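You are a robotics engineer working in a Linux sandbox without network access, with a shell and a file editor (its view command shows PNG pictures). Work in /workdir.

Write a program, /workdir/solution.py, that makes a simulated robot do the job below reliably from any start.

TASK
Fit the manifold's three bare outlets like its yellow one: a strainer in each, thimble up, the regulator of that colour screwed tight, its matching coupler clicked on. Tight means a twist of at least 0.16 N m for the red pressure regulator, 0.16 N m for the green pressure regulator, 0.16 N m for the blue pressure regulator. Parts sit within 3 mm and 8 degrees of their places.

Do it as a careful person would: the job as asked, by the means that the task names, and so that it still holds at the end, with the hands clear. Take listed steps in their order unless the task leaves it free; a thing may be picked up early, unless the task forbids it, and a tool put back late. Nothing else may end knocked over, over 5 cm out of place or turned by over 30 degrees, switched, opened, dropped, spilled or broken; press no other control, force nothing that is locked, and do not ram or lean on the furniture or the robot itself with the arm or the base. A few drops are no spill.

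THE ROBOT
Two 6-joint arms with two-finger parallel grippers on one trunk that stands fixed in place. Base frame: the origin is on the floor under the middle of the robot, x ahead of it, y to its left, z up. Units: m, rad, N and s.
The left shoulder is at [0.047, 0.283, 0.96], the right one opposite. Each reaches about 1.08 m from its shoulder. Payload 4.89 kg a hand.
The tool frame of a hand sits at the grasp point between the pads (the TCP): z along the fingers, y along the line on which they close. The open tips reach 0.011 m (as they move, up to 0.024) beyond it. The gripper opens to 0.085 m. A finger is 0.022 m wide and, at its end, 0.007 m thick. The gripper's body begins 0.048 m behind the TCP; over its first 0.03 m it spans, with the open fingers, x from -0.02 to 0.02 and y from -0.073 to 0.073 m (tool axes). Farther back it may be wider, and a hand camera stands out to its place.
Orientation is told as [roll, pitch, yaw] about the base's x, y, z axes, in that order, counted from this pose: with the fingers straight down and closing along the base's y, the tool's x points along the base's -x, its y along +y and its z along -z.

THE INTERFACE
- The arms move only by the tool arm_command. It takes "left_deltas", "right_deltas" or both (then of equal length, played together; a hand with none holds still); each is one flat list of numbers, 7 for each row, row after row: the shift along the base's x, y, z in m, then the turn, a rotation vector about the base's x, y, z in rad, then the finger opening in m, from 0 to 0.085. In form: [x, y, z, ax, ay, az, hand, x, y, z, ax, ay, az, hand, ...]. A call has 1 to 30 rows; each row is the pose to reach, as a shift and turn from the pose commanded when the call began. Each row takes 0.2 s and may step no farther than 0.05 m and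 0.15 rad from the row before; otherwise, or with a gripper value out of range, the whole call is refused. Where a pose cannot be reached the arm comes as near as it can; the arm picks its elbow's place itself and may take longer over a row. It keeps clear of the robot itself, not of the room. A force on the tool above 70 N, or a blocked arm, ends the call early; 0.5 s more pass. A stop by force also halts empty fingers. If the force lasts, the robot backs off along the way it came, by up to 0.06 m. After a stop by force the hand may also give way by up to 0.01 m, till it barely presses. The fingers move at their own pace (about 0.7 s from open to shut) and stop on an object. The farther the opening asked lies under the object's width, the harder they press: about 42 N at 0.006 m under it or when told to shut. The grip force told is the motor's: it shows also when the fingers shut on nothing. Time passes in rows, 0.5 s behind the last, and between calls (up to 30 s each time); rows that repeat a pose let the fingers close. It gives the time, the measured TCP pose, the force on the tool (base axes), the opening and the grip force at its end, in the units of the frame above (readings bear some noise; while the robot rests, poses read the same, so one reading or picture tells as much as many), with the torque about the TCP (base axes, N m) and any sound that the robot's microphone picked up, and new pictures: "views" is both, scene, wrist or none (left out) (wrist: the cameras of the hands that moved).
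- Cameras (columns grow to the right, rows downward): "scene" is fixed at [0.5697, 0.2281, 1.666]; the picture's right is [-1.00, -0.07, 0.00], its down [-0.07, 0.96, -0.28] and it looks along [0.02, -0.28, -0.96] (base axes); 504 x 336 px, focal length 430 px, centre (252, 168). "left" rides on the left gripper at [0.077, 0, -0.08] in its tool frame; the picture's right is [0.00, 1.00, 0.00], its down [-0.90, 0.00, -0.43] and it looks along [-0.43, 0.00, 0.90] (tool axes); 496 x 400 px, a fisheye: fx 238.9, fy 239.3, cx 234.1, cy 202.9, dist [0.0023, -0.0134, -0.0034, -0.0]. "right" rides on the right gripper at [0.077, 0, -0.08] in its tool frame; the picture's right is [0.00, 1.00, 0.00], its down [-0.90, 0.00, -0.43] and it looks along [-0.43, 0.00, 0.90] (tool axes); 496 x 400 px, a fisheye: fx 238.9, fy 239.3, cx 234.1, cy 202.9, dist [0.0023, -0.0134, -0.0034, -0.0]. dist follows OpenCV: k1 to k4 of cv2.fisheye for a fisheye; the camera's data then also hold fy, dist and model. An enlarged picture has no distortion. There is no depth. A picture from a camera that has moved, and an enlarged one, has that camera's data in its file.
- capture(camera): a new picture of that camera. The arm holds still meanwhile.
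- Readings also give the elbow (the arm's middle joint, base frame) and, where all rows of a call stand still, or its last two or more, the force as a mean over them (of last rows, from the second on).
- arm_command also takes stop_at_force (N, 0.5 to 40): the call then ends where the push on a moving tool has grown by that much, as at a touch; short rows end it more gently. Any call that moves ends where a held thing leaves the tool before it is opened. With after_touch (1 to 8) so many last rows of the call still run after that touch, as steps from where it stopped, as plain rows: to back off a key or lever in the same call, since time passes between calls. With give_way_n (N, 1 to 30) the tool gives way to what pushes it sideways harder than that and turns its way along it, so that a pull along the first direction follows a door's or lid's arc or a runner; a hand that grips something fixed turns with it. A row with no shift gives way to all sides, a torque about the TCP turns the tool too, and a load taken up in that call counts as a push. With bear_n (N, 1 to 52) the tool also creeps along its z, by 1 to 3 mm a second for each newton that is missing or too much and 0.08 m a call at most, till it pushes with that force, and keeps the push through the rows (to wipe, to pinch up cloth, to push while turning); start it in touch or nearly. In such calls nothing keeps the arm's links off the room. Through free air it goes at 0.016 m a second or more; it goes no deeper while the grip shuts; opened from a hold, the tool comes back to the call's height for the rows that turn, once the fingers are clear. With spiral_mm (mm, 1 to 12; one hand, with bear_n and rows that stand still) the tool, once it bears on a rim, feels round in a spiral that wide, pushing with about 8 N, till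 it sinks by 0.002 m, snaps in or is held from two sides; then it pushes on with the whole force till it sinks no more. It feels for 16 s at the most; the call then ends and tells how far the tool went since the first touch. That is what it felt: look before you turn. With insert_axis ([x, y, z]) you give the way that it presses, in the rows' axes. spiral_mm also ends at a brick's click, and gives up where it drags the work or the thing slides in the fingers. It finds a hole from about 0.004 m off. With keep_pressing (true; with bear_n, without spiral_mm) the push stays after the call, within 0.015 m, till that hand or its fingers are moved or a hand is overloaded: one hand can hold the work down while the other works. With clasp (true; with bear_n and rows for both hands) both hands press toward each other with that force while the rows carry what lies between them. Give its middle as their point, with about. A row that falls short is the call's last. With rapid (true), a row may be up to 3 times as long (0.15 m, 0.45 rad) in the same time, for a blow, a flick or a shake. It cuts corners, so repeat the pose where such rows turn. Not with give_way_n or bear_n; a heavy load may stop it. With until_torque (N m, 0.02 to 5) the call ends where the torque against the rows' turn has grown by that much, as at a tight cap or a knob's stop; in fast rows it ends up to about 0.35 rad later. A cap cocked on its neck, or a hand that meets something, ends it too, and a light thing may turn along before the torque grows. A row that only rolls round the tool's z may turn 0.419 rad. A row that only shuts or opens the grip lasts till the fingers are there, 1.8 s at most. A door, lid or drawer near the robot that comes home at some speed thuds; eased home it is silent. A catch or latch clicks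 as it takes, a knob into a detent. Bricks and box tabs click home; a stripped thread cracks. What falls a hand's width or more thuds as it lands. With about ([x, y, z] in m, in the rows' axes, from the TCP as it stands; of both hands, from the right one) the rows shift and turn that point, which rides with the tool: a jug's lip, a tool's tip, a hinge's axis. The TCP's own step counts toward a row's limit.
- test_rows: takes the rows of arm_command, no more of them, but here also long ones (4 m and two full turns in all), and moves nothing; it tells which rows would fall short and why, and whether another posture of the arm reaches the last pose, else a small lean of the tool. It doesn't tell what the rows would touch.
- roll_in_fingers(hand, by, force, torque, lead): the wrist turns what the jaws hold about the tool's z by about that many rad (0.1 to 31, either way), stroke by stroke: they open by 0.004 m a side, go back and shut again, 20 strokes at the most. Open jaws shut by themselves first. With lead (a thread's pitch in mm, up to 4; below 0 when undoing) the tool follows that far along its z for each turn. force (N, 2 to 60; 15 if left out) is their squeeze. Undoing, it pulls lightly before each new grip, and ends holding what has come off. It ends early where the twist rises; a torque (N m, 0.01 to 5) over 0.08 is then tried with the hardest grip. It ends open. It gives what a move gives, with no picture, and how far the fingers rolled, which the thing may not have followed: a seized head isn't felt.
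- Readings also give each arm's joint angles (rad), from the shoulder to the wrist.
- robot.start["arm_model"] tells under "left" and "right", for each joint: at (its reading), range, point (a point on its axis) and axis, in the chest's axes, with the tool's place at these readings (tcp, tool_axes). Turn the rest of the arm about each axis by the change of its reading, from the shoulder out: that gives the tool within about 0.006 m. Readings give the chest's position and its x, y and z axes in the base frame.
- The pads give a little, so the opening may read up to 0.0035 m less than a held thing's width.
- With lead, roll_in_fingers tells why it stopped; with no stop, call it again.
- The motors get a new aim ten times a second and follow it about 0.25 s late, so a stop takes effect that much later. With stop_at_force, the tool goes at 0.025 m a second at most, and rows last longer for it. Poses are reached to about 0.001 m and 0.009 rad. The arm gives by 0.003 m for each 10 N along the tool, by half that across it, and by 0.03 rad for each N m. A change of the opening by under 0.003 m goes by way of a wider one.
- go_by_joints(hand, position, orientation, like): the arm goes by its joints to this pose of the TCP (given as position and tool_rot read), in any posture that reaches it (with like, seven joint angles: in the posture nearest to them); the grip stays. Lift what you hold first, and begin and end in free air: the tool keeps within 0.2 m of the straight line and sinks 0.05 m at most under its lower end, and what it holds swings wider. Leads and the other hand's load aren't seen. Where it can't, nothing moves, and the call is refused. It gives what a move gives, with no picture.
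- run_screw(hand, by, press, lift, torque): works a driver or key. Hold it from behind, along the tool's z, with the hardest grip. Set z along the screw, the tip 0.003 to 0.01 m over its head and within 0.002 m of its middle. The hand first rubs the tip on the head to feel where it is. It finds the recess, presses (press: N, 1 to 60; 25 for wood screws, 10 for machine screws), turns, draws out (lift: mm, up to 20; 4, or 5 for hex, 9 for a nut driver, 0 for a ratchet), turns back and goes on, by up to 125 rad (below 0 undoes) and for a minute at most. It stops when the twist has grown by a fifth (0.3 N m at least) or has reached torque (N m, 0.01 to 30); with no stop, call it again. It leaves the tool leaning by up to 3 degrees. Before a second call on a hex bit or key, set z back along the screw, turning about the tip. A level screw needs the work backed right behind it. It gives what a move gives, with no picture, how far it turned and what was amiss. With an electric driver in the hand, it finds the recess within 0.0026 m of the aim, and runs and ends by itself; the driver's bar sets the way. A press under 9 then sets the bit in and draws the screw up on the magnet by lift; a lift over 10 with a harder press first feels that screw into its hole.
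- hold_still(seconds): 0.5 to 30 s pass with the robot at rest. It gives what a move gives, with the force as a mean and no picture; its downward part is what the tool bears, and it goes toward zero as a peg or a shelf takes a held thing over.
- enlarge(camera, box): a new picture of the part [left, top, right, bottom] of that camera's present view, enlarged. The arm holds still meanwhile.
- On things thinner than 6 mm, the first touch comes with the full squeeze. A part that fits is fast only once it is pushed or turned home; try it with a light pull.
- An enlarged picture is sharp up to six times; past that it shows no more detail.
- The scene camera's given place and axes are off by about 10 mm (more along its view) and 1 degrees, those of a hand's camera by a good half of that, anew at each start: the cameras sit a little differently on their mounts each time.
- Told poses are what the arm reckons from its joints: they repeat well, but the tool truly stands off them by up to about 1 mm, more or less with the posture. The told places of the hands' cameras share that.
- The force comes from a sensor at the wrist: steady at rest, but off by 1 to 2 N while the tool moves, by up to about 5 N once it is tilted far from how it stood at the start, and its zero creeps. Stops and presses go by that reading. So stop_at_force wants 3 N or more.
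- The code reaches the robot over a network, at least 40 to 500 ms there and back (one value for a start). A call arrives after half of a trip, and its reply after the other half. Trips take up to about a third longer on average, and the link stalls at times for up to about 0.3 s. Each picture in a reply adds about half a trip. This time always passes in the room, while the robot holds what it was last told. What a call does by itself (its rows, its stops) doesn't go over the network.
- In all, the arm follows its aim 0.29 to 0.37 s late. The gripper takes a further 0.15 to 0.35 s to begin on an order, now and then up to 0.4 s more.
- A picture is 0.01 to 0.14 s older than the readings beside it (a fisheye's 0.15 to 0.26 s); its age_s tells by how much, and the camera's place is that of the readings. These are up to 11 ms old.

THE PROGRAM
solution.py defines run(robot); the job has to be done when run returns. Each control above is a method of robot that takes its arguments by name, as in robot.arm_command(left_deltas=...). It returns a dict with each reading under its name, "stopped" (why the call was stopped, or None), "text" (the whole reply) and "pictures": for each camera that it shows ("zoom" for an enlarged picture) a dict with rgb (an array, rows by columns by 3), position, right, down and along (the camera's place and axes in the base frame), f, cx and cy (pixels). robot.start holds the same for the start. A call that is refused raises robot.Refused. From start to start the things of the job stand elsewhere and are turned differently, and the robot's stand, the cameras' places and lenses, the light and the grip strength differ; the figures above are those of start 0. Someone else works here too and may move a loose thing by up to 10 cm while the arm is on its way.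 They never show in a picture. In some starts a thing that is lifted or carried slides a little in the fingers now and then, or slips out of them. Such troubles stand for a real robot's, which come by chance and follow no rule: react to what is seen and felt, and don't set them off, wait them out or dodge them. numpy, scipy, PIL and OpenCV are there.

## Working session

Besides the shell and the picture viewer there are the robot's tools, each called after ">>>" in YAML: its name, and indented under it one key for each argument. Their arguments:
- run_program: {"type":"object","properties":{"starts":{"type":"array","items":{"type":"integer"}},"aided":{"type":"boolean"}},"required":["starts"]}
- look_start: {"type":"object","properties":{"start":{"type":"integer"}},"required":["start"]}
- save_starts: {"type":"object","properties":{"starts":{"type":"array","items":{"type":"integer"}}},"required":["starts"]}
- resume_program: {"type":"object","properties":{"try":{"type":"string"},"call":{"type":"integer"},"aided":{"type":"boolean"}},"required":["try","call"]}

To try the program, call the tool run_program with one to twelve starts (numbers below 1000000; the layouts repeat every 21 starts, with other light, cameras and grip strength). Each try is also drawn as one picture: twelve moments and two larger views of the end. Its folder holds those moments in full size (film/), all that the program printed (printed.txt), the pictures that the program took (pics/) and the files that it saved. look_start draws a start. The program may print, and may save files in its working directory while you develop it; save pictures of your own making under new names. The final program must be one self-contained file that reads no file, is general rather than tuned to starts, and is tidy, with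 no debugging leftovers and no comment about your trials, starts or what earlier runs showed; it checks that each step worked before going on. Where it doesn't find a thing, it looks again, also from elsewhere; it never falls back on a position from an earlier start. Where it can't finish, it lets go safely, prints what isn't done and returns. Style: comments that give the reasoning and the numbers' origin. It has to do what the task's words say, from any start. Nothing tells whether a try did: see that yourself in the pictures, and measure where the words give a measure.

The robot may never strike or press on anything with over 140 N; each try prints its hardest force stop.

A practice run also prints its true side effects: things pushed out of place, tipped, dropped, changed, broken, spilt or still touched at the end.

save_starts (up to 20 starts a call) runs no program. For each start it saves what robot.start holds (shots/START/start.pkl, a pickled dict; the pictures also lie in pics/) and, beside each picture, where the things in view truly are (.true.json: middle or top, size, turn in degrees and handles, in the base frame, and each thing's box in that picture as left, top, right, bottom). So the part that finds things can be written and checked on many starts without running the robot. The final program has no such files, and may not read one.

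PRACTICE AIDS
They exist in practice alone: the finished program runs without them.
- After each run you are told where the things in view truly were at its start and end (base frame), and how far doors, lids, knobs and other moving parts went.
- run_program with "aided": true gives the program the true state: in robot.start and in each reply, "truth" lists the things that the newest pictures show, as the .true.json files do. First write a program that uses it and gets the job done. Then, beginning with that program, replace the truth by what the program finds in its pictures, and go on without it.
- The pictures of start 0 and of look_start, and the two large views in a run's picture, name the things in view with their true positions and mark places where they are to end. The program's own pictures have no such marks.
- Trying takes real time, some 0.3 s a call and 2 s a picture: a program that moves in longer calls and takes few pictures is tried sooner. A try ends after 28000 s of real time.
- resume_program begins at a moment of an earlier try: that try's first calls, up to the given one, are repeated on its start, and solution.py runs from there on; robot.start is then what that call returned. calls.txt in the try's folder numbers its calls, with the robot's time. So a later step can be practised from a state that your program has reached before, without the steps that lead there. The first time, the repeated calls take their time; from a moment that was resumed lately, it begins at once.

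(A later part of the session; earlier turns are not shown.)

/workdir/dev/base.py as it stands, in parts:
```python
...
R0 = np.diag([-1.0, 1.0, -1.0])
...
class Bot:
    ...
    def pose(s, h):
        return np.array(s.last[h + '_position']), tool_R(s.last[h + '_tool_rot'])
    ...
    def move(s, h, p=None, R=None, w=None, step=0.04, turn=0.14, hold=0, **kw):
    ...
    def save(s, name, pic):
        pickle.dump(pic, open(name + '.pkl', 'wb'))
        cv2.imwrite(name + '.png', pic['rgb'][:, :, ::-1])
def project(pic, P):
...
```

View /workdir/pics/m.png

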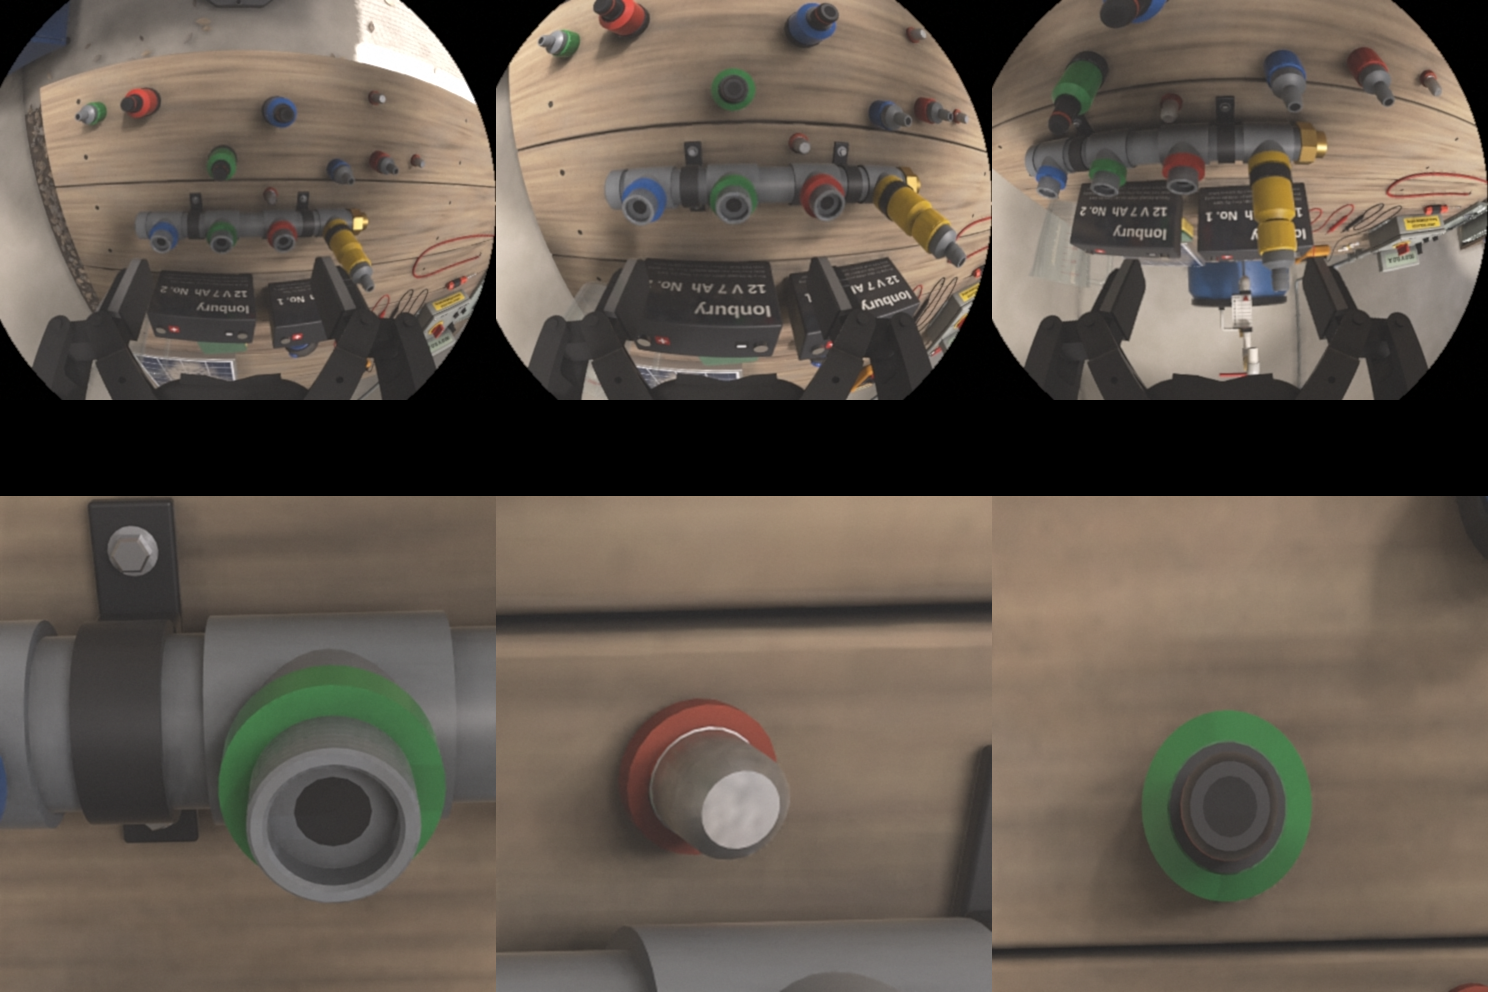

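View /workdir/pics/m2.png

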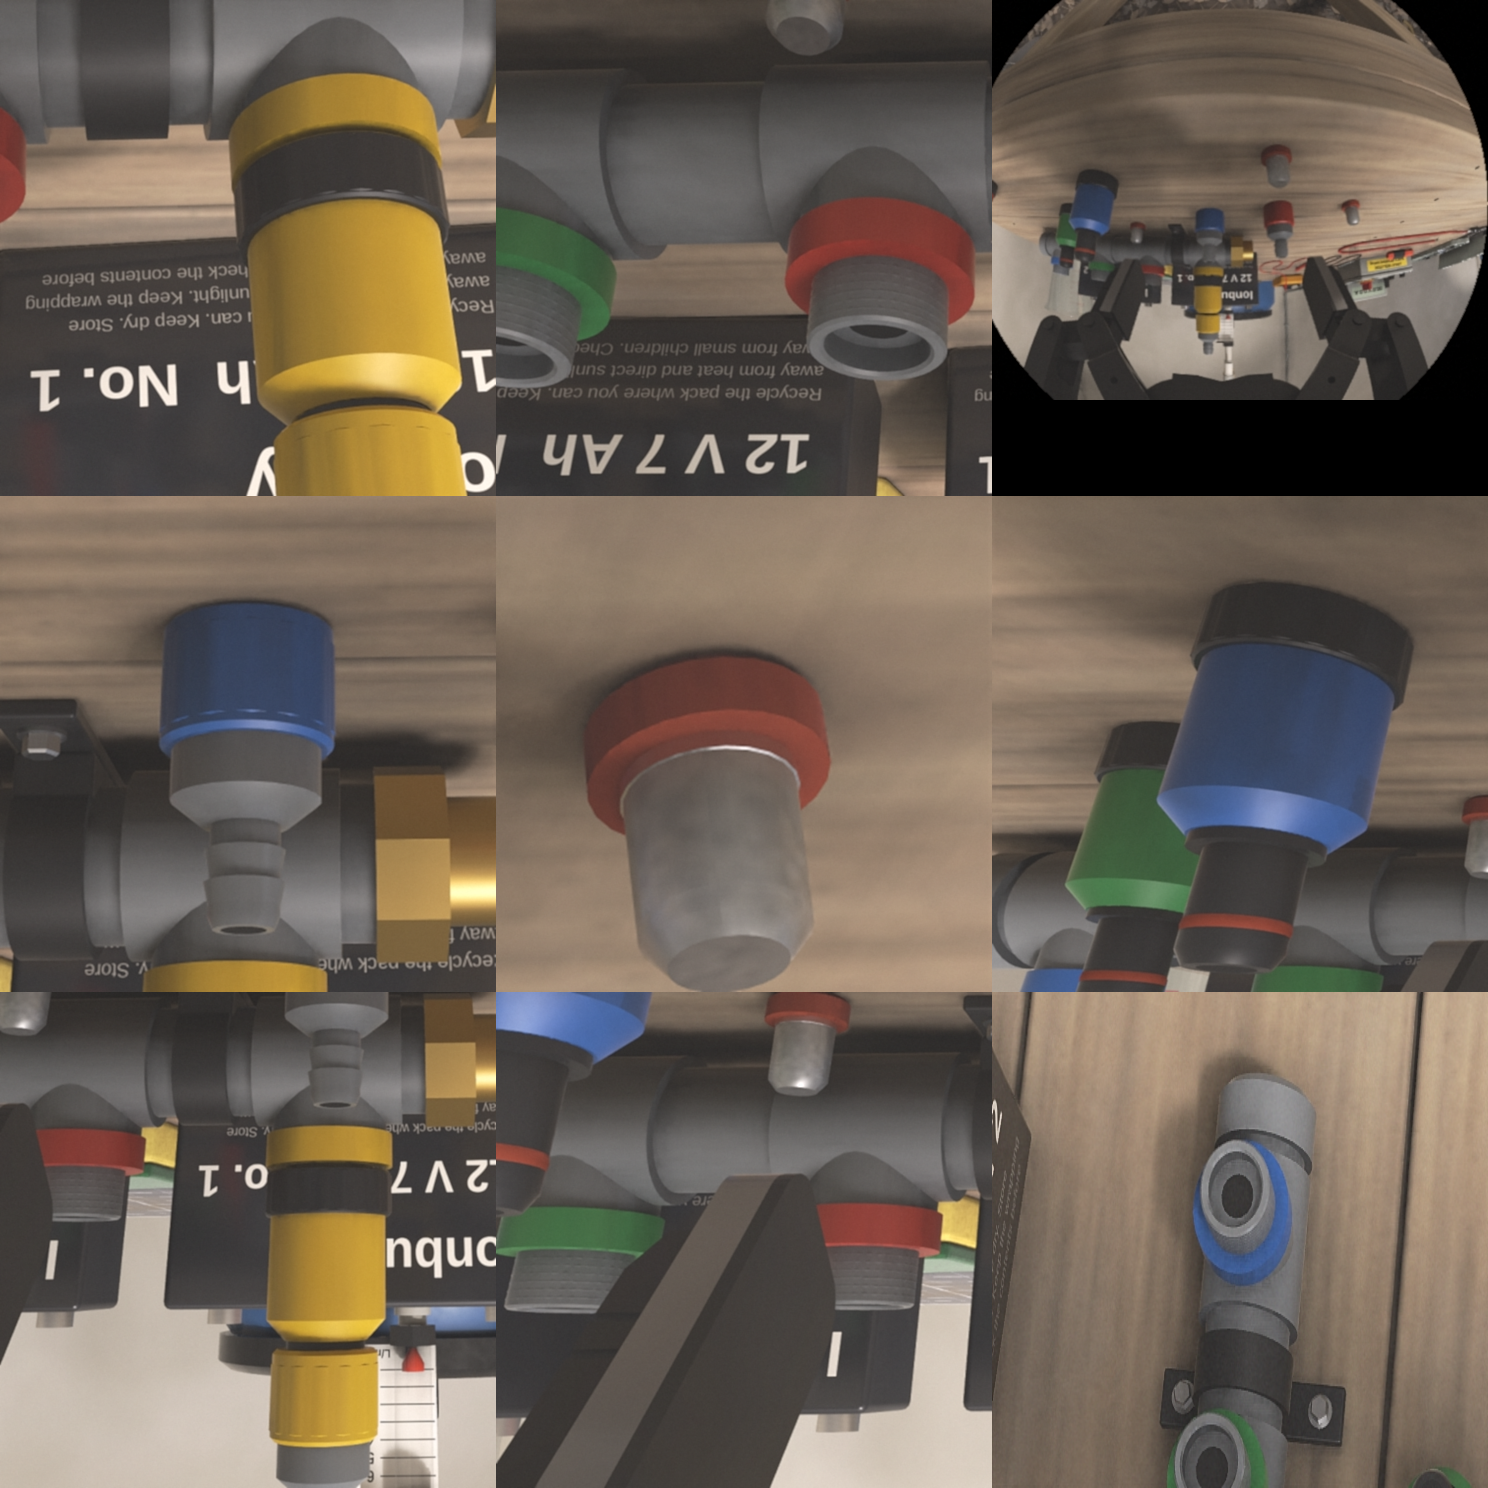

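```bash
cd /workdir; cat dev/base.py > solution.py; cat >> solution.py <<'EOF'
def run(robot):
    b = Bot(robot)
    h = 'right'
    def campic(h):
        p, R = b.pose(h)
        pic = dict(robot.start['pictures'][h])
        pic['position'] = p + R @ [0.077, 0, -0.08]
        pic['right'] = R @ [0, 1, 0]; pic['down'] = R @ [-0.9026, 0, -0.4305]; pic['along'] = R @ [-0.4305, 0, 0.9026]
        return pic
    def zoom(name, P, rad, h='right'):
        pic = campic(h)
        u, v = project(pic, P); half = 239 * rad / np.linalg.norm(np.array(P) - pic['position'])
        box = [max(0, u - half), max(0, v - half), min(496, u + half), min(400, v + half)]
        o = robot.enlarge(camera=h, box=[float(x) for x in box])
        z = o['pictures']['zoom']; z['tool'] = b.pose(h); z['joints'] = b.last[h + '_joint angles']
        print(name, o['text'][:40], z['rgb'].shape)
        b.save(name, z)
    def Rt(yaw, tilt=0): return Rot.from_euler('z', yaw).as_matrix() @ Rot.from_euler('y', -tilt).as_matrix() @ R0
    b.move('left', [0.45, 0.45, 1.1])
    M = np.array([0.781, -0.05, 0.78])
    b.move(h, [0.77, -0.05, 0.95], R0)
    for i, yaw in enumerate([0, 0.8, 1.6, 2.4, -0.8, -1.6, -2.4]):
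        b.move(h, [0.77, -0.05, 0.91], Rt(yaw), hold=3)
        zoom('m%d' % i, M, 0.10)
        zoom('g%d' % i, M, 0.035)
    b.move(h, [0.74, -0.05, 0.95], R0)
    for i, (p, R) in enumerate([([0.74, -0.05, 0.88], Rt(0, 0.5)), ([0.75, -0.05, 0.93], Rt(0, -0.4)), ([0.72, -0.05, 1.0], Rt(0, 0))]):
        b.move(h, p, R, hold=3)
        zoom('m%d' % (7 + i), M, 0.10)
    parts = dict(r=[0.617, -0.134, 0.752], c=[0.62, -0.207, 0.744], s=[0.605, 0.152, 0.731])
    for k, P in parts.items():
        b.move(h, [P[0], P[1], 0.92], R0)
        for i, (yaw, tilt, d, z) in enumerate([(0, 0, 0.01, 0.84), (1.5, 0, 0.01, 0.84), (-1.5, 0, 0.01, 0.84), (0, 0.6, 0.04, 0.83)]):
            b.move(h, [P[0] - d * np.cos(yaw), P[1] - d * np.sin(yaw), z], Rt(yaw, tilt), hold=3)
            zoom('%s%d' % (k, i), P, dict(r=0.042, c=0.036, s=0.025)[k])
        b.move(h, [P[0], P[1], 0.92], R0)
    # yellow stack from the side
    b.move(h, [0.66, 0.07, 0.86], Rt(0, 0.9), hold=3)
    zoom('y0', [0.785, 0.075, 0.80], 0.09)
    b.move(h, [0.66, 0.07, 0.95], Rt(0, 0.3), hold=3)
    zoom('y1', [0.785, 0.075, 0.80], 0.09)
    # the left gripper seen by the right camera
    b.move(h, [0.55, -0.15, 1.0], R0)
    b.move(h, [0.55, -0.10, 1.05], Rt(1.57, 1.13), hold=3)
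    for i, (yaw, w) in enumerate([(1.57, 0.085), (1.57, 0.04), (1.57, 0.02), (0, 0.04)]):
        b.move('left', [0.55, 0.22, 0.98], Rt(yaw), w=w, hold=6)
        print(b.last['left_position'], b.last['left_tool_rot'], b.last['left_width'])
        zoom('h%d' % i, [0.55, 0.22, 1.06], 0.13)
        pickle.dump((b.pose('left'), b.last['left_width']), open('h%d_left.pkl' % i, 'wb'))
EOF
```

```text
(no output)
```

>>> run_program:
  starts: [0]

```text
start 0: the program ran to its end; ended at 110 s after 74 calls; force stops 0; side effects: none; picture: runs/005_start0/film.png
truly, at the start (base frame, m): thimble strainer middle [0.686, 0.245, 0.731], turned 5.0 degrees; thimble strainer middle [0.742, 0.016, 0.731], turned -27.0 degrees; thimble strainer middle [0.605, 0.152, 0.731], turned -29.0 degrees; red pressure regulator middle [0.617, -0.134, 0.752], turned -59.0 degrees; red hose coupler middle [0.691, 0.169, 0.744], turned 37.0 degrees; green pressure regulator middle [0.693, -0.045, 0.752], turned -22.0 degrees; green hose coupler middle [0.62, -0.207, 0.744], turned 42.0 degrees; blue pressure regulator middle [0.634, 0.02, 0.752], turned -19.0 degrees; blue hose coupler middle [0.706, 0.105, 0.744], turned -174.0 degrees
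truly, at the end (base frame, m): thimble strainer middle [0.686, 0.245, 0.731], turned 5.0 degrees; thimble strainer middle [0.742, 0.016, 0.731], turned -27.0 degrees; thimble strainer middle [0.605, 0.152, 0.731], turned -29.0 degrees; red pressure regulator middle [0.617, -0.134, 0.752], turned -59.0 degrees; red hose coupler middle [0.691, 0.169, 0.744], turned 37.0 degrees; green pressure regulator middle [0.693, -0.045, 0.752], turned -22.0 degrees; green hose coupler middle [0.651, -0.292, 0.744], turned 43.0 degrees; blue pressure regulator middle [0.634, 0.02, 0.752], turned -19.0 degrees; blue hose coupler middle [0.706, 0.105, 0.744], turned -174.0 degrees
m0 2.00 times; it has an f, cx and cy of it (496, 496, 3)
g0 6.59 times; it has an f, cx and cy of it (496, 496, 3)
m1 1.98 times; it has an f, cx and cy of it (496, 496, 3)
g1 6.54 times; it has an f, cx and cy of it (496, 496, 3)
m2 1.92 times; it has an f, cx and cy of it (496, 496, 3)
g2 6.44 times; it has an f, cx and cy of it (496, 496, 3)
m3 1.85 times; it has an f, cx and cy of it (496, 496, 3)
g3 6.30 times; it has an f, cx and cy of it (496, 496, 3)
m4 1.83 times; it has an f, cx and cy of it (496, 496, 3)
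g4 6.28 times; it has an f, cx and cy of it (496, 496, 3)
m5 1.83 times; it has an f, cx and cy of it (496, 496, 3)
g5 6.28 times; it has an f, cx and cy of it (496, 496, 3)
m6 1.83 times; it has an f, cx and cy of it (496, 496, 3)
g6 6.27 times; it has an f, cx and cy of it (496, 496, 3)
m7 1.82 times; it has an f, cx and cy of it (496, 496, 3)
m8 1.82 times; it has an f, cx and cy of it (496, 496, 3)
m9 1.82 times; it has an f, cx and cy of it (496, 496, 3)
r0 7.13 times; it has an f, cx and cy of it (496, 496, 3)
r1 4.50 times; it has an f, cx and cy of it (496, 496, 3)
r2 4.49 times; it has an f, cx and cy of it (496, 496, 3)
r3 4.22 times; it has an f, cx and cy of it (496, 496, 3)
c0 5.53 times; it has an f, cx and cy of it (496, 496, 3)
c1 5.52 times; it has an f, cx and cy of it (496, 496, 3)
c2 5.53 times; it has an f, cx and cy of it (496, 496, 3)
c3 5.08 times; it has an f, cx and cy of it (496, 496, 3)
s0 7.75 times; it has an f, cx and cy of it (496, 496, 3)
s1 7.75 times; it has an f, cx and cy of it (496, 496, 3)
s2 7.75 times; it has an f, cx and cy of it (496, 496, 3)
s3 7.68 times; it has an f, cx and cy of it (496, 496, 3)
y0 2.49 times; it has an f, cx and cy of it (496, 496, 3)
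y1 3.19 times; it has an f, cx and cy of it (496, 496, 3)
[0.55, 0.2202, 0.9803] [0.0, 0.002, 1.573] 0.0852
h0 3.11 times; it has an f, cx and cy of it (496, 496, 3)
[0.55, 0.2202, 0.9804] [0.0, 0.002, 1.571] 0.0396
h1 3.11 times; it has an f, cx and cy of it (496, 496, 3)
[0.5503, 0.2201, 0.9792] [0.0, 0.002, 1.562] 0.0197
h2 3.11 times; it has an f, cx and cy of it (496, 496, 3)
[0.55, 0.2199, 0.9801] [0.0, -0.005, 0.002] 0.0396
h3 3.11 times; it has an f, cx and cy of it (496, 496, 3)
```

```bash
cd /workdir; cat > dev/mont.py <<'EOF'
import sys,cv2,numpy as np
def mont(ims,cols,size=496,out='/workdir/pics/m.png',labels=None):
    T=[]
    for k,i in enumerate(ims):
        if isinstance(i,str):
            lab=i.split('/')[-1]; i=cv2.imread(i)
        else: lab=labels[k] if labels else ''
        s=size/max(i.shape[:2]); i=cv2.resize(i,None,fx=s,fy=s,interpolation=cv2.INTER_AREA if s<1 else cv2.INTER_CUBIC)
        t=np.zeros((size,size,3),np.uint8); t[:i.shape[0],:i.shape[1]]=i[:size,:size]
        cv2.putText(t,lab,(3,14),0,0.45,(0,255,255),1); T.append(t)
    while len(T)%cols: T.append(np.zeros_like(T[0]))
    cv2.imwrite(out,np.vstack([np.hstack(T[i:i+cols]) for i in range(0,len(T),cols)]))
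if __name__=='__main__':
    mont(sys.argv[3:],int(sys.argv[1]),int(sys.argv[2]))
EOF
cd runs/005_start0; python3 ../../dev/mont.py 4 380 m0.png m2.png m7.png y0.png r0.png r3.png c1.png c3.png h0.png h1.png h2.png h3.png
```

```text
(no output)
```

View /workdir/pics/m.png

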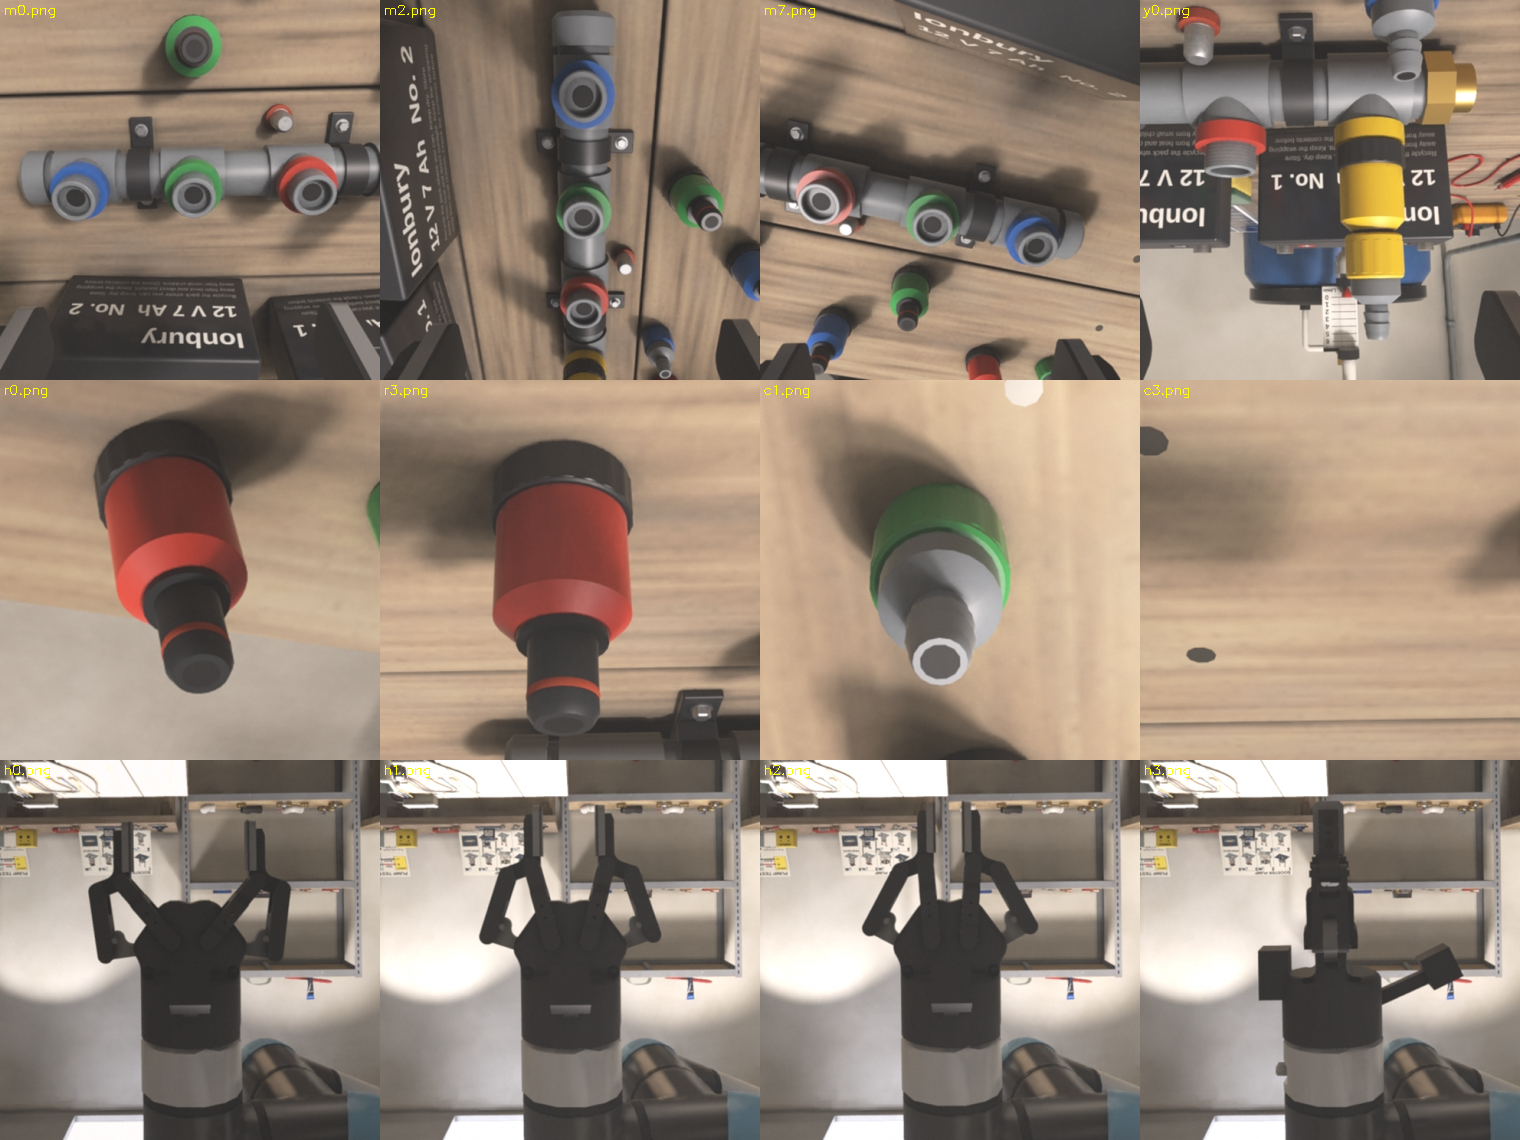

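View /workdir/runs/005_start0/film.png

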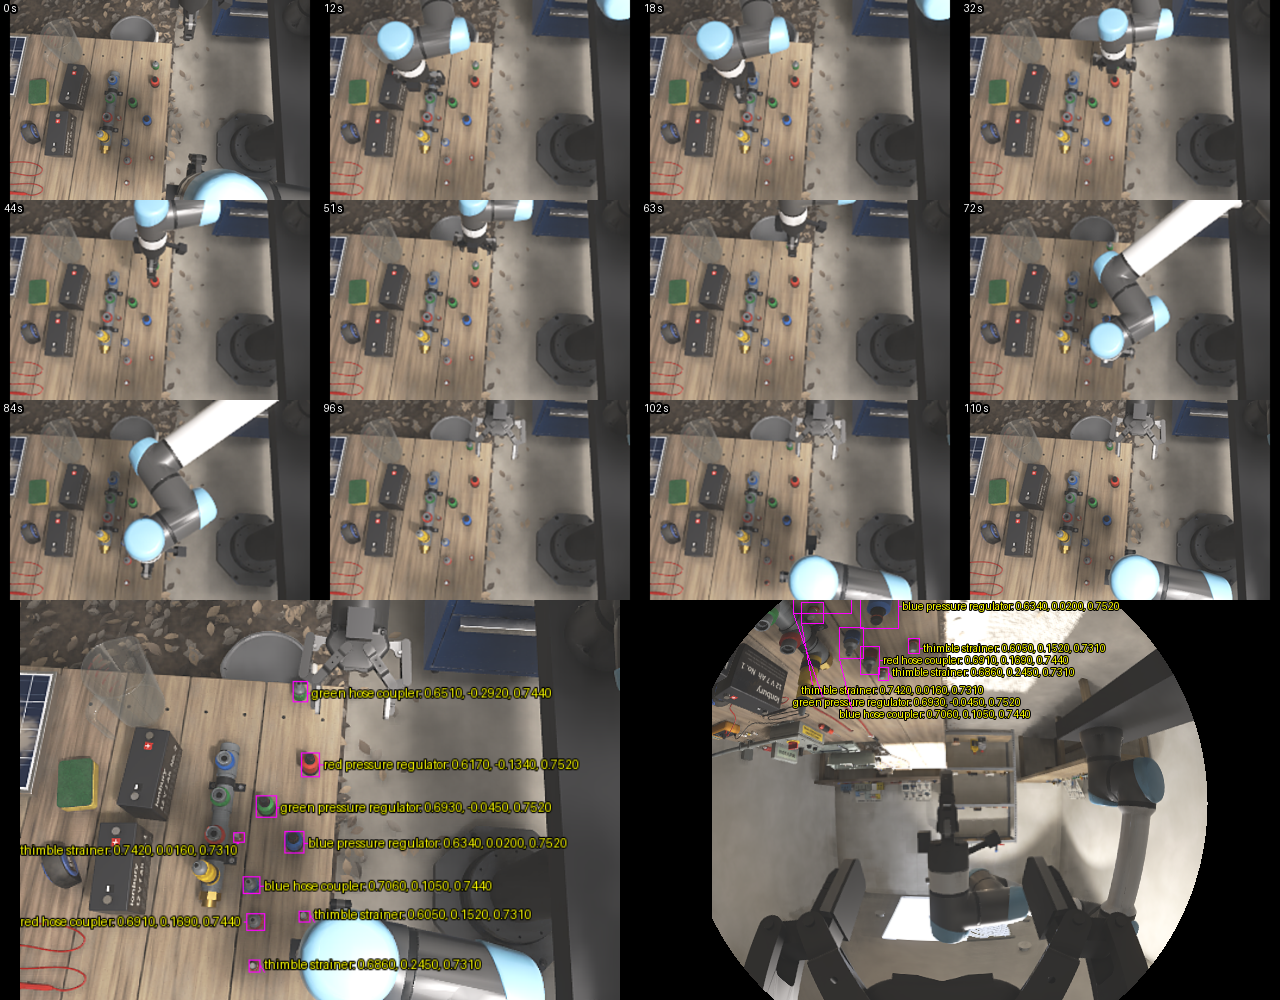

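```bash
cd /workdir; cat > dev/grip.py <<'EOF'
import sys; sys.path.insert(0,'/workdir/dev')
from base import *
from mont import mont
D='/workdir/runs/005_start0/'
ims=[]
for i in (0,1,2,3):
    pic=pickle.load(open(D+'h%d.pkl'%i,'rb')); (p,R),w=pickle.load(open(D+'h%d_left.pkl'%i,'rb'))
    ax=R[:,1] if i<3 else R[:,0]
    a=np.linspace(-0.11,0.11,661); z=np.linspace(0.04,-0.18,661)
    A,Z=np.meshgrid(a,z)
    P=p+A[...,None]*ax+Z[...,None]*R[:,2]
    uv=project(pic,P).astype(np.float32)-0.5
    im=cv2.remap(pic['rgb'],uv[...,0],uv[...,1],cv2.INTER_CUBIC)
    im=(255*(im/255.)**0.6).astype(np.uint8)[:,:,::-1].copy()
    for k in range(0,661,30):
        c=(0,0,255) if k==330 else (0,200,0)
        ov=im.copy(); cv2.line(ov,(k,0),(k,660),c,1); cv2.line(ov,(0,k),(660,k),(0,0,255) if k==120 else (0,200,0),1); im=cv2.addWeighted(im,0.6,ov,0.4,0)
    for k in range(0,661,60):
        cv2.putText(im,'%d'%round(a[k]*1000),(k,655),0,0.4,(255,0,0),1); cv2.putText(im,'%d'%round(z[k]*1000),(0,k),0,0.4,(255,0,0),1)
    ims.append(im)
mont(ims,2,661)
EOF
python3 dev/grip.py
```

```text
(no output)
```

View /workdir/pics/m.png

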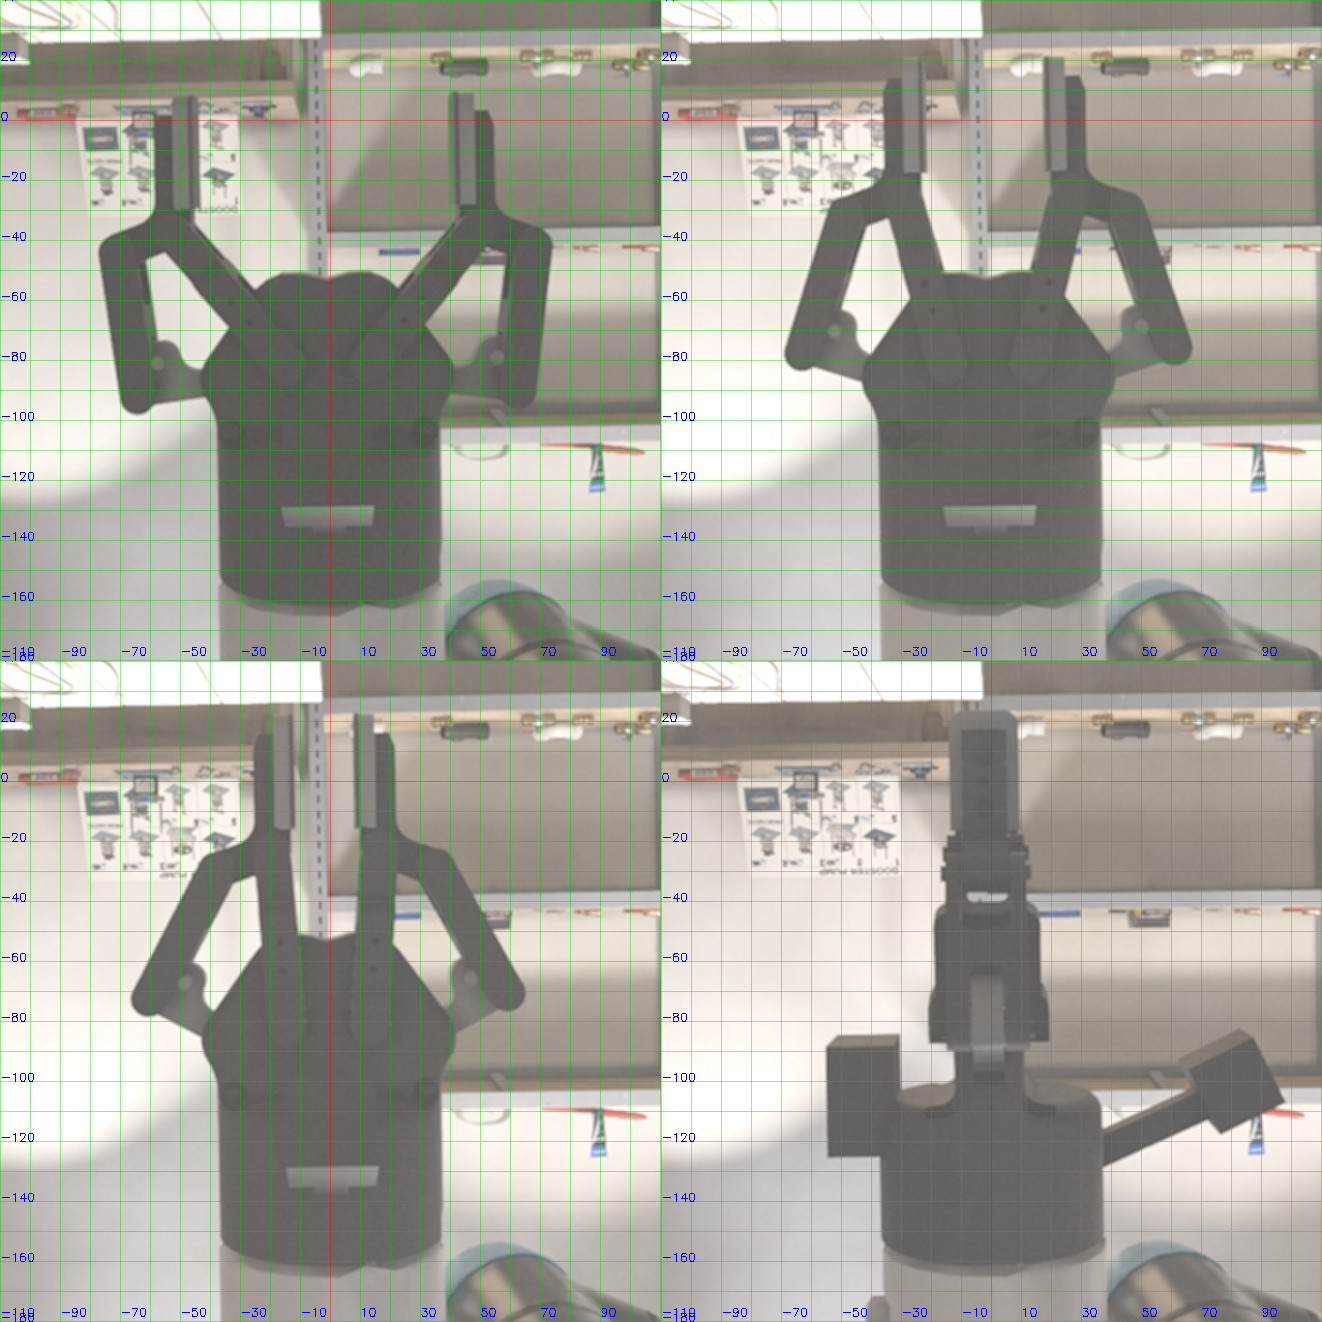

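```bash
cd /workdir; cat > dev/fit0.py <<'EOF'
import sys; sys.path.insert(0,'/workdir/dev')
from base import *
from mont import mont
from scipy.ndimage import map_coordinates
from scipy.optimize import least_squares
D='/workdir/runs/005_start0/'
def load(n,D=D): return pickle.load(open(D+n+'.pkl','rb'))
def corr(pic,m):
    A=np.array([pic['right'],pic['down'],pic['along']]).T
    B=A@Rot.from_rotvec(m[3:]).as_matrix()
    q=dict(pic); q['position']=pic['position']+A@m[:3]; q['right'],q['down'],q['along']=B.T
    return q
def inside(poly,r,h):
    c=np.zeros(r.shape,bool)
    for (r0,h0),(r1,h1) in zip(poly,np.roll(poly,-1,0)):
        if h0!=h1: c^=((h0>h)!=(h1>h))&(r<r0+(h-h0)*(r1-r0)/(h1-h0))
    return c
def samples(poly,p,C,rings,segs,n=72):
    """rows: (i,j,t,phi)"""
    c=C-p; d=np.hypot(c[0],c[1]); pc=np.arctan2(c[1],c[0]); S=[]
    for i in rings:
        for ph in np.arange(n)*2*np.pi/n: S.append((i,i,0,ph))
    for i in segs:
        (r0,h0),(r1,h1)=poly[i],poly[i+1]; s=(r1-r0)/(h1-h0); k=(r0+s*(c[2]-h0))/d
        if abs(k)<1:
            for sg in (-1,1):
                for t in np.linspace(0.15,0.85,max(2,int(abs(h1-h0)/0.001))): S.append((i,i+1,t,pc+sg*np.arccos(k)))
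    S=np.array(S); P=pts(poly,S,np.zeros(3))
    u=c-P; u/=np.linalg.norm(u,axis=1)[:,None]
    Q=P[:,None]+u[:,None]*np.geomspace(0.0004,0.09,40)[None,:,None]
    vis=~inside(poly,np.hypot(Q[...,0],Q[...,1])+2e-5,Q[...,2]).any(1)
    return S[vis]
def pts(poly,S,p):
    i,j=S[:,0].astype(int),S[:,1].astype(int); rh=poly[i]+(poly[j]-poly[i])*S[:,2:3]
    return p+np.stack([rh[:,0]*np.cos(S[:,3]),rh[:,0]*np.sin(S[:,3]),rh[:,1]],1)
def normals(pic,poly,S,p):
    S2=S.copy(); ring=S[:,0]==S[:,1]; S2[ring,3]+=0.01; S2[~ring,2]+=0.01
    a=project(pic,pts(poly,S,p)); t=project(pic,pts(poly,S2,p))-a; t/=np.linalg.norm(t,axis=1)[:,None]
    return a,np.stack([-t[:,1],t[:,0]],1)
def search(img,a,n,k):
    s=np.arange(-k-1,k+1.01,0.5); Q=a[:,None]+n[:,None]*s[None,:,None]-0.5
    v=cv2.remap(img,Q[...,0].astype(np.float32),Q[...,1].astype(np.float32),cv2.INTER_LINEAR,borderMode=cv2.BORDER_REPLICATE)
    g=np.linalg.norm(v[:,2:]-v[:,:-2],axis=2); s=s[1:-1]
    w=g*np.exp(-0.5*(s/k)**2); w[:,0]=w[:,-1]=0; pk=np.zeros_like(g,bool); pk[:,1:-1]=(g[:,1:-1]>=g[:,2:])&(g[:,1:-1]>=g[:,:-2])
    j=np.clip(np.argmax(w*pk,1),1,len(s)-2); i=np.arange(len(a)); l,m,r=g[i,j-1],g[i,j],g[i,j+1]
    off=s[j]+0.5*np.clip(0.5*(l-r)/np.minimum(l-2*m+r,-1e-6),-1,1)
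    ok=pk[i,j]&(m>2.0)&(a>3).all(1)&(a<np.array(img.shape[1::-1])-3).all(1)
    return a+n*off[:,None],ok,m
def fit(views,x0,unpack,ks,prior=None):
    """unpack(x)-> mount, list of (poly,p,rings,segs)"""
    x=np.array(x0,float); imgs=[cv2.GaussianBlur(v['rgb'].astype(np.float32),(0,0),0.8) for v in views]
    for k in ks:
        m,B=unpack(x); obs=[]
        for vi,v in enumerate(views):
            q=corr(v,m)
            for bi,(poly,p,rings,segs) in enumerate(B):
                S=samples(poly,p,q['position'],rings,segs); a,n=normals(q,poly,S,p)
                sc=q['f']/((p-q['position'])@q['along'])
                e,ok,g=search(imgs[vi],a,n,max(2,k*1e-3*sc))
                if ok.sum(): obs.append((vi,bi,S[ok],e[ok],n[ok],sc))
        def res(x):
            m,B=unpack(x); Q=[corr(v,m) for v in views]
            r=[((project(Q[vi],pts(B[bi][0],S,B[bi][1]))-e)*n).sum(1)/sc*1000 for vi,bi,S,e,n,sc in obs]
            return np.concatenate(r+([prior(x)] if prior else []))
        o=least_squares(res,x,loss='cauchy',f_scale=max(0.1,k/4),x_scale=1e-3,max_nfev=12); x=o.x
        print(k,len(o.fun),'med',np.round(np.median(abs(o.fun)),3))
    return x
def draw(v,m,B,up=1.5):
    q=corr(v,m); im=cv2.resize(v['rgb'][:,:,::-1],None,fx=up,fy=up,interpolation=cv2.INTER_CUBIC)
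    for poly,p,rings,segs in B:
        for u in project(q,pts(poly,samples(poly,p,q['position'],rings,segs,48),p)):
            if abs(u).max()<2000: cv2.circle(im,tuple(int(x) for x in u*up),1,(0,255,255),-1)
    return im
def ray(pic,u,v):
    d=pic['right']*(u-pic['cx'])/pic['f']+pic['down']*(v-pic['cy'])/pic['f']+pic['along']; return d/np.linalg.norm(d)
def tri(obs):
    A=np.zeros((3,3)); b=np.zeros(3)
    for pic,u,v in obs:
        d=ray(pic,u,v); M=np.eye(3)-np.outer(d,d); A+=M; b+=M@pic['position']
    return np.linalg.solve(A,b)
EOF
cat > dev/t1.py <<'EOF'
from fit0 import *
s=496/380
m0,m2,m7=load('m0'),load('m2'),load('m7')
for a,b,c in [((76,201),(583-380,96),(1040-760,245)),((194,197),(583-380,218),(932-760,225)),((314,193),(584-380,309),(821-760,202))]:
    print(tri([(m0,a[0]*s,a[1]*s),(m2,b[0]*s,b[1]*s),(m7,c[0]*s,c[1]*s)]))
for i in range(10): v=load('m%d'%i); print(v['tool'][0],np.round(v['joints'],2))
EOF
cd dev; python3 t1.py
```

```text
[ 0.7773964  -0.11411116  0.79622706]
[ 0.77570991 -0.04526737  0.79613099]
[0.77436496 0.02311986 0.79485165]
[ 0.7704 -0.0512  0.9097] [0.31 0.82 0.   1.01 1.83 1.57 0.32]
[ 0.7702 -0.05    0.91  ] [ 0.31  0.82  0.    1.01  1.83  1.57 -0.49]
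[ 0.7699 -0.0498  0.9102] [ 0.32  0.82  0.    1.    1.82  1.58 -1.28]
[ 0.7698 -0.0501  0.9102] [ 0.31  0.82  0.    1.    1.82  1.57 -2.09]
[ 0.7697 -0.0488  0.9103] [ 0.31  0.82  0.    1.    1.81  1.57 -3.06]
[ 0.7695 -0.0479  0.9103] [ 0.32  0.82  0.    1.    1.81  1.57 -3.06]
[ 0.7696 -0.0479  0.9102] [ 0.32  0.82  0.    1.    1.81  1.57 -3.06]
[ 0.7683 -0.0459  0.9103] [ 0.32  0.82  0.    0.99  1.81  1.58 -3.06]
[ 0.7683 -0.0459  0.9102] [ 0.32  0.82  0.    0.99  1.81  1.58 -3.06]
[ 0.7684 -0.0449  0.9101] [ 0.32  0.83  0.    0.99  1.81  1.58 -3.06]
```

```bash
cd /workdir/dev; cat > t2.py <<'EOF'
from fit0 import *
names=['m0','m1','m2','m3','m4','g0','g1','g2','g3','g4']
V=[load(n) for n in names]
# hole r, depth, bore r, spigot r, spigot len, ring r, ring height
x0=[0]*6+[0.7774,-0.1141,0.7757,-0.0453,0.7744,0.0231,0.796]+[0.0065,0.005,0.0102,0.0132,0.013,0.0185,0.008]
def unpack(x):
    rh,dp,rb,rs,ls,rr,hr=x[13:20]
    poly=np.array([(0,-0.04),(0.015,-0.04),(0.015,-ls-hr),(rr,-ls-hr),(rr,-ls),(rs,-ls),(rs,0),(rb,0),(rb,-dp),(rh,-dp),(0,-dp)])
    return x[:6],[(poly,np.array([x[6+2*i],x[7+2*i],x[12]]),RINGS,SEGS) for i in range(3)]
RINGS,SEGS=[6,7],[]
def prior(x): return np.r_[x[:3]/0.006,x[3:6]/0.01,(x[13:]-x0[13:])/W]
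W=1e-6
# coarse: triangulated rim centres
s=496/380
obs=[(0,0,76*s,201*s),(0,1,194*s,197*s),(0,2,314*s,193*s),(2,0,203*s,96*s),(2,1,203*s,218*s),(2,2,204*s,309*s),(4,0,280*s,245*s),(4,1,172*s,225*s),(4,2,61*s,202*s)]
def r0(x):
    m,B=unpack(x)
    return np.r_[np.concatenate([project(corr(V[v],m),B[b][1])-[u,w] for v,b,u,w in obs]),prior(x)]
x=least_squares(r0,x0,x_scale=1e-3).x; print(np.round(x*1000,2))
x=fit(V,x,unpack,[1.5,1.0,0.7],prior); W=0.002; RINGS,SEGS=[3,4,5,6,7,8,9],[3,5]
x=fit(V,x,unpack,[1.5,1.0,0.7,0.5],prior); print(np.round(x*1000,2))
m,B=unpack(x); np.save('x_out.npy',x)
mont([draw(V[i],m,B) for i in (0,2,4,5,7,9)],3,500)
EOF
time python3 t2.py
```

```text
[   0.99   -0.91   -2.71  -16.44    5.3     1.84  776.36 -112.85  774.88
  -45.21  773.57   21.91  802.58    6.5     5.     10.2    13.2    13.
   18.5     8.  ]
1.5 2775 med 0.549
1.0 2533 med 0.382
0.7 2463 med 0.33
1.5 7673 med 0.518
1.0 6950 med 0.37
0.7 6667 med 0.322
0.5 6566 med 0.3
[ 1.4300e+00  1.7160e+01 -5.5400e+00  2.3040e+01  3.1100e+00  2.4000e-01
  7.7536e+02 -1.0632e+02  7.7436e+02 -4.5750e+01  7.7334e+02  1.3930e+01
  8.3099e+02  6.0500e+00  5.7500e+00  9.5700e+00  1.1280e+01  1.3020e+01
  1.5670e+01  7.3000e+00]
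real	0m3.258s
user	0m5.797s
sys	0m0.101s
```

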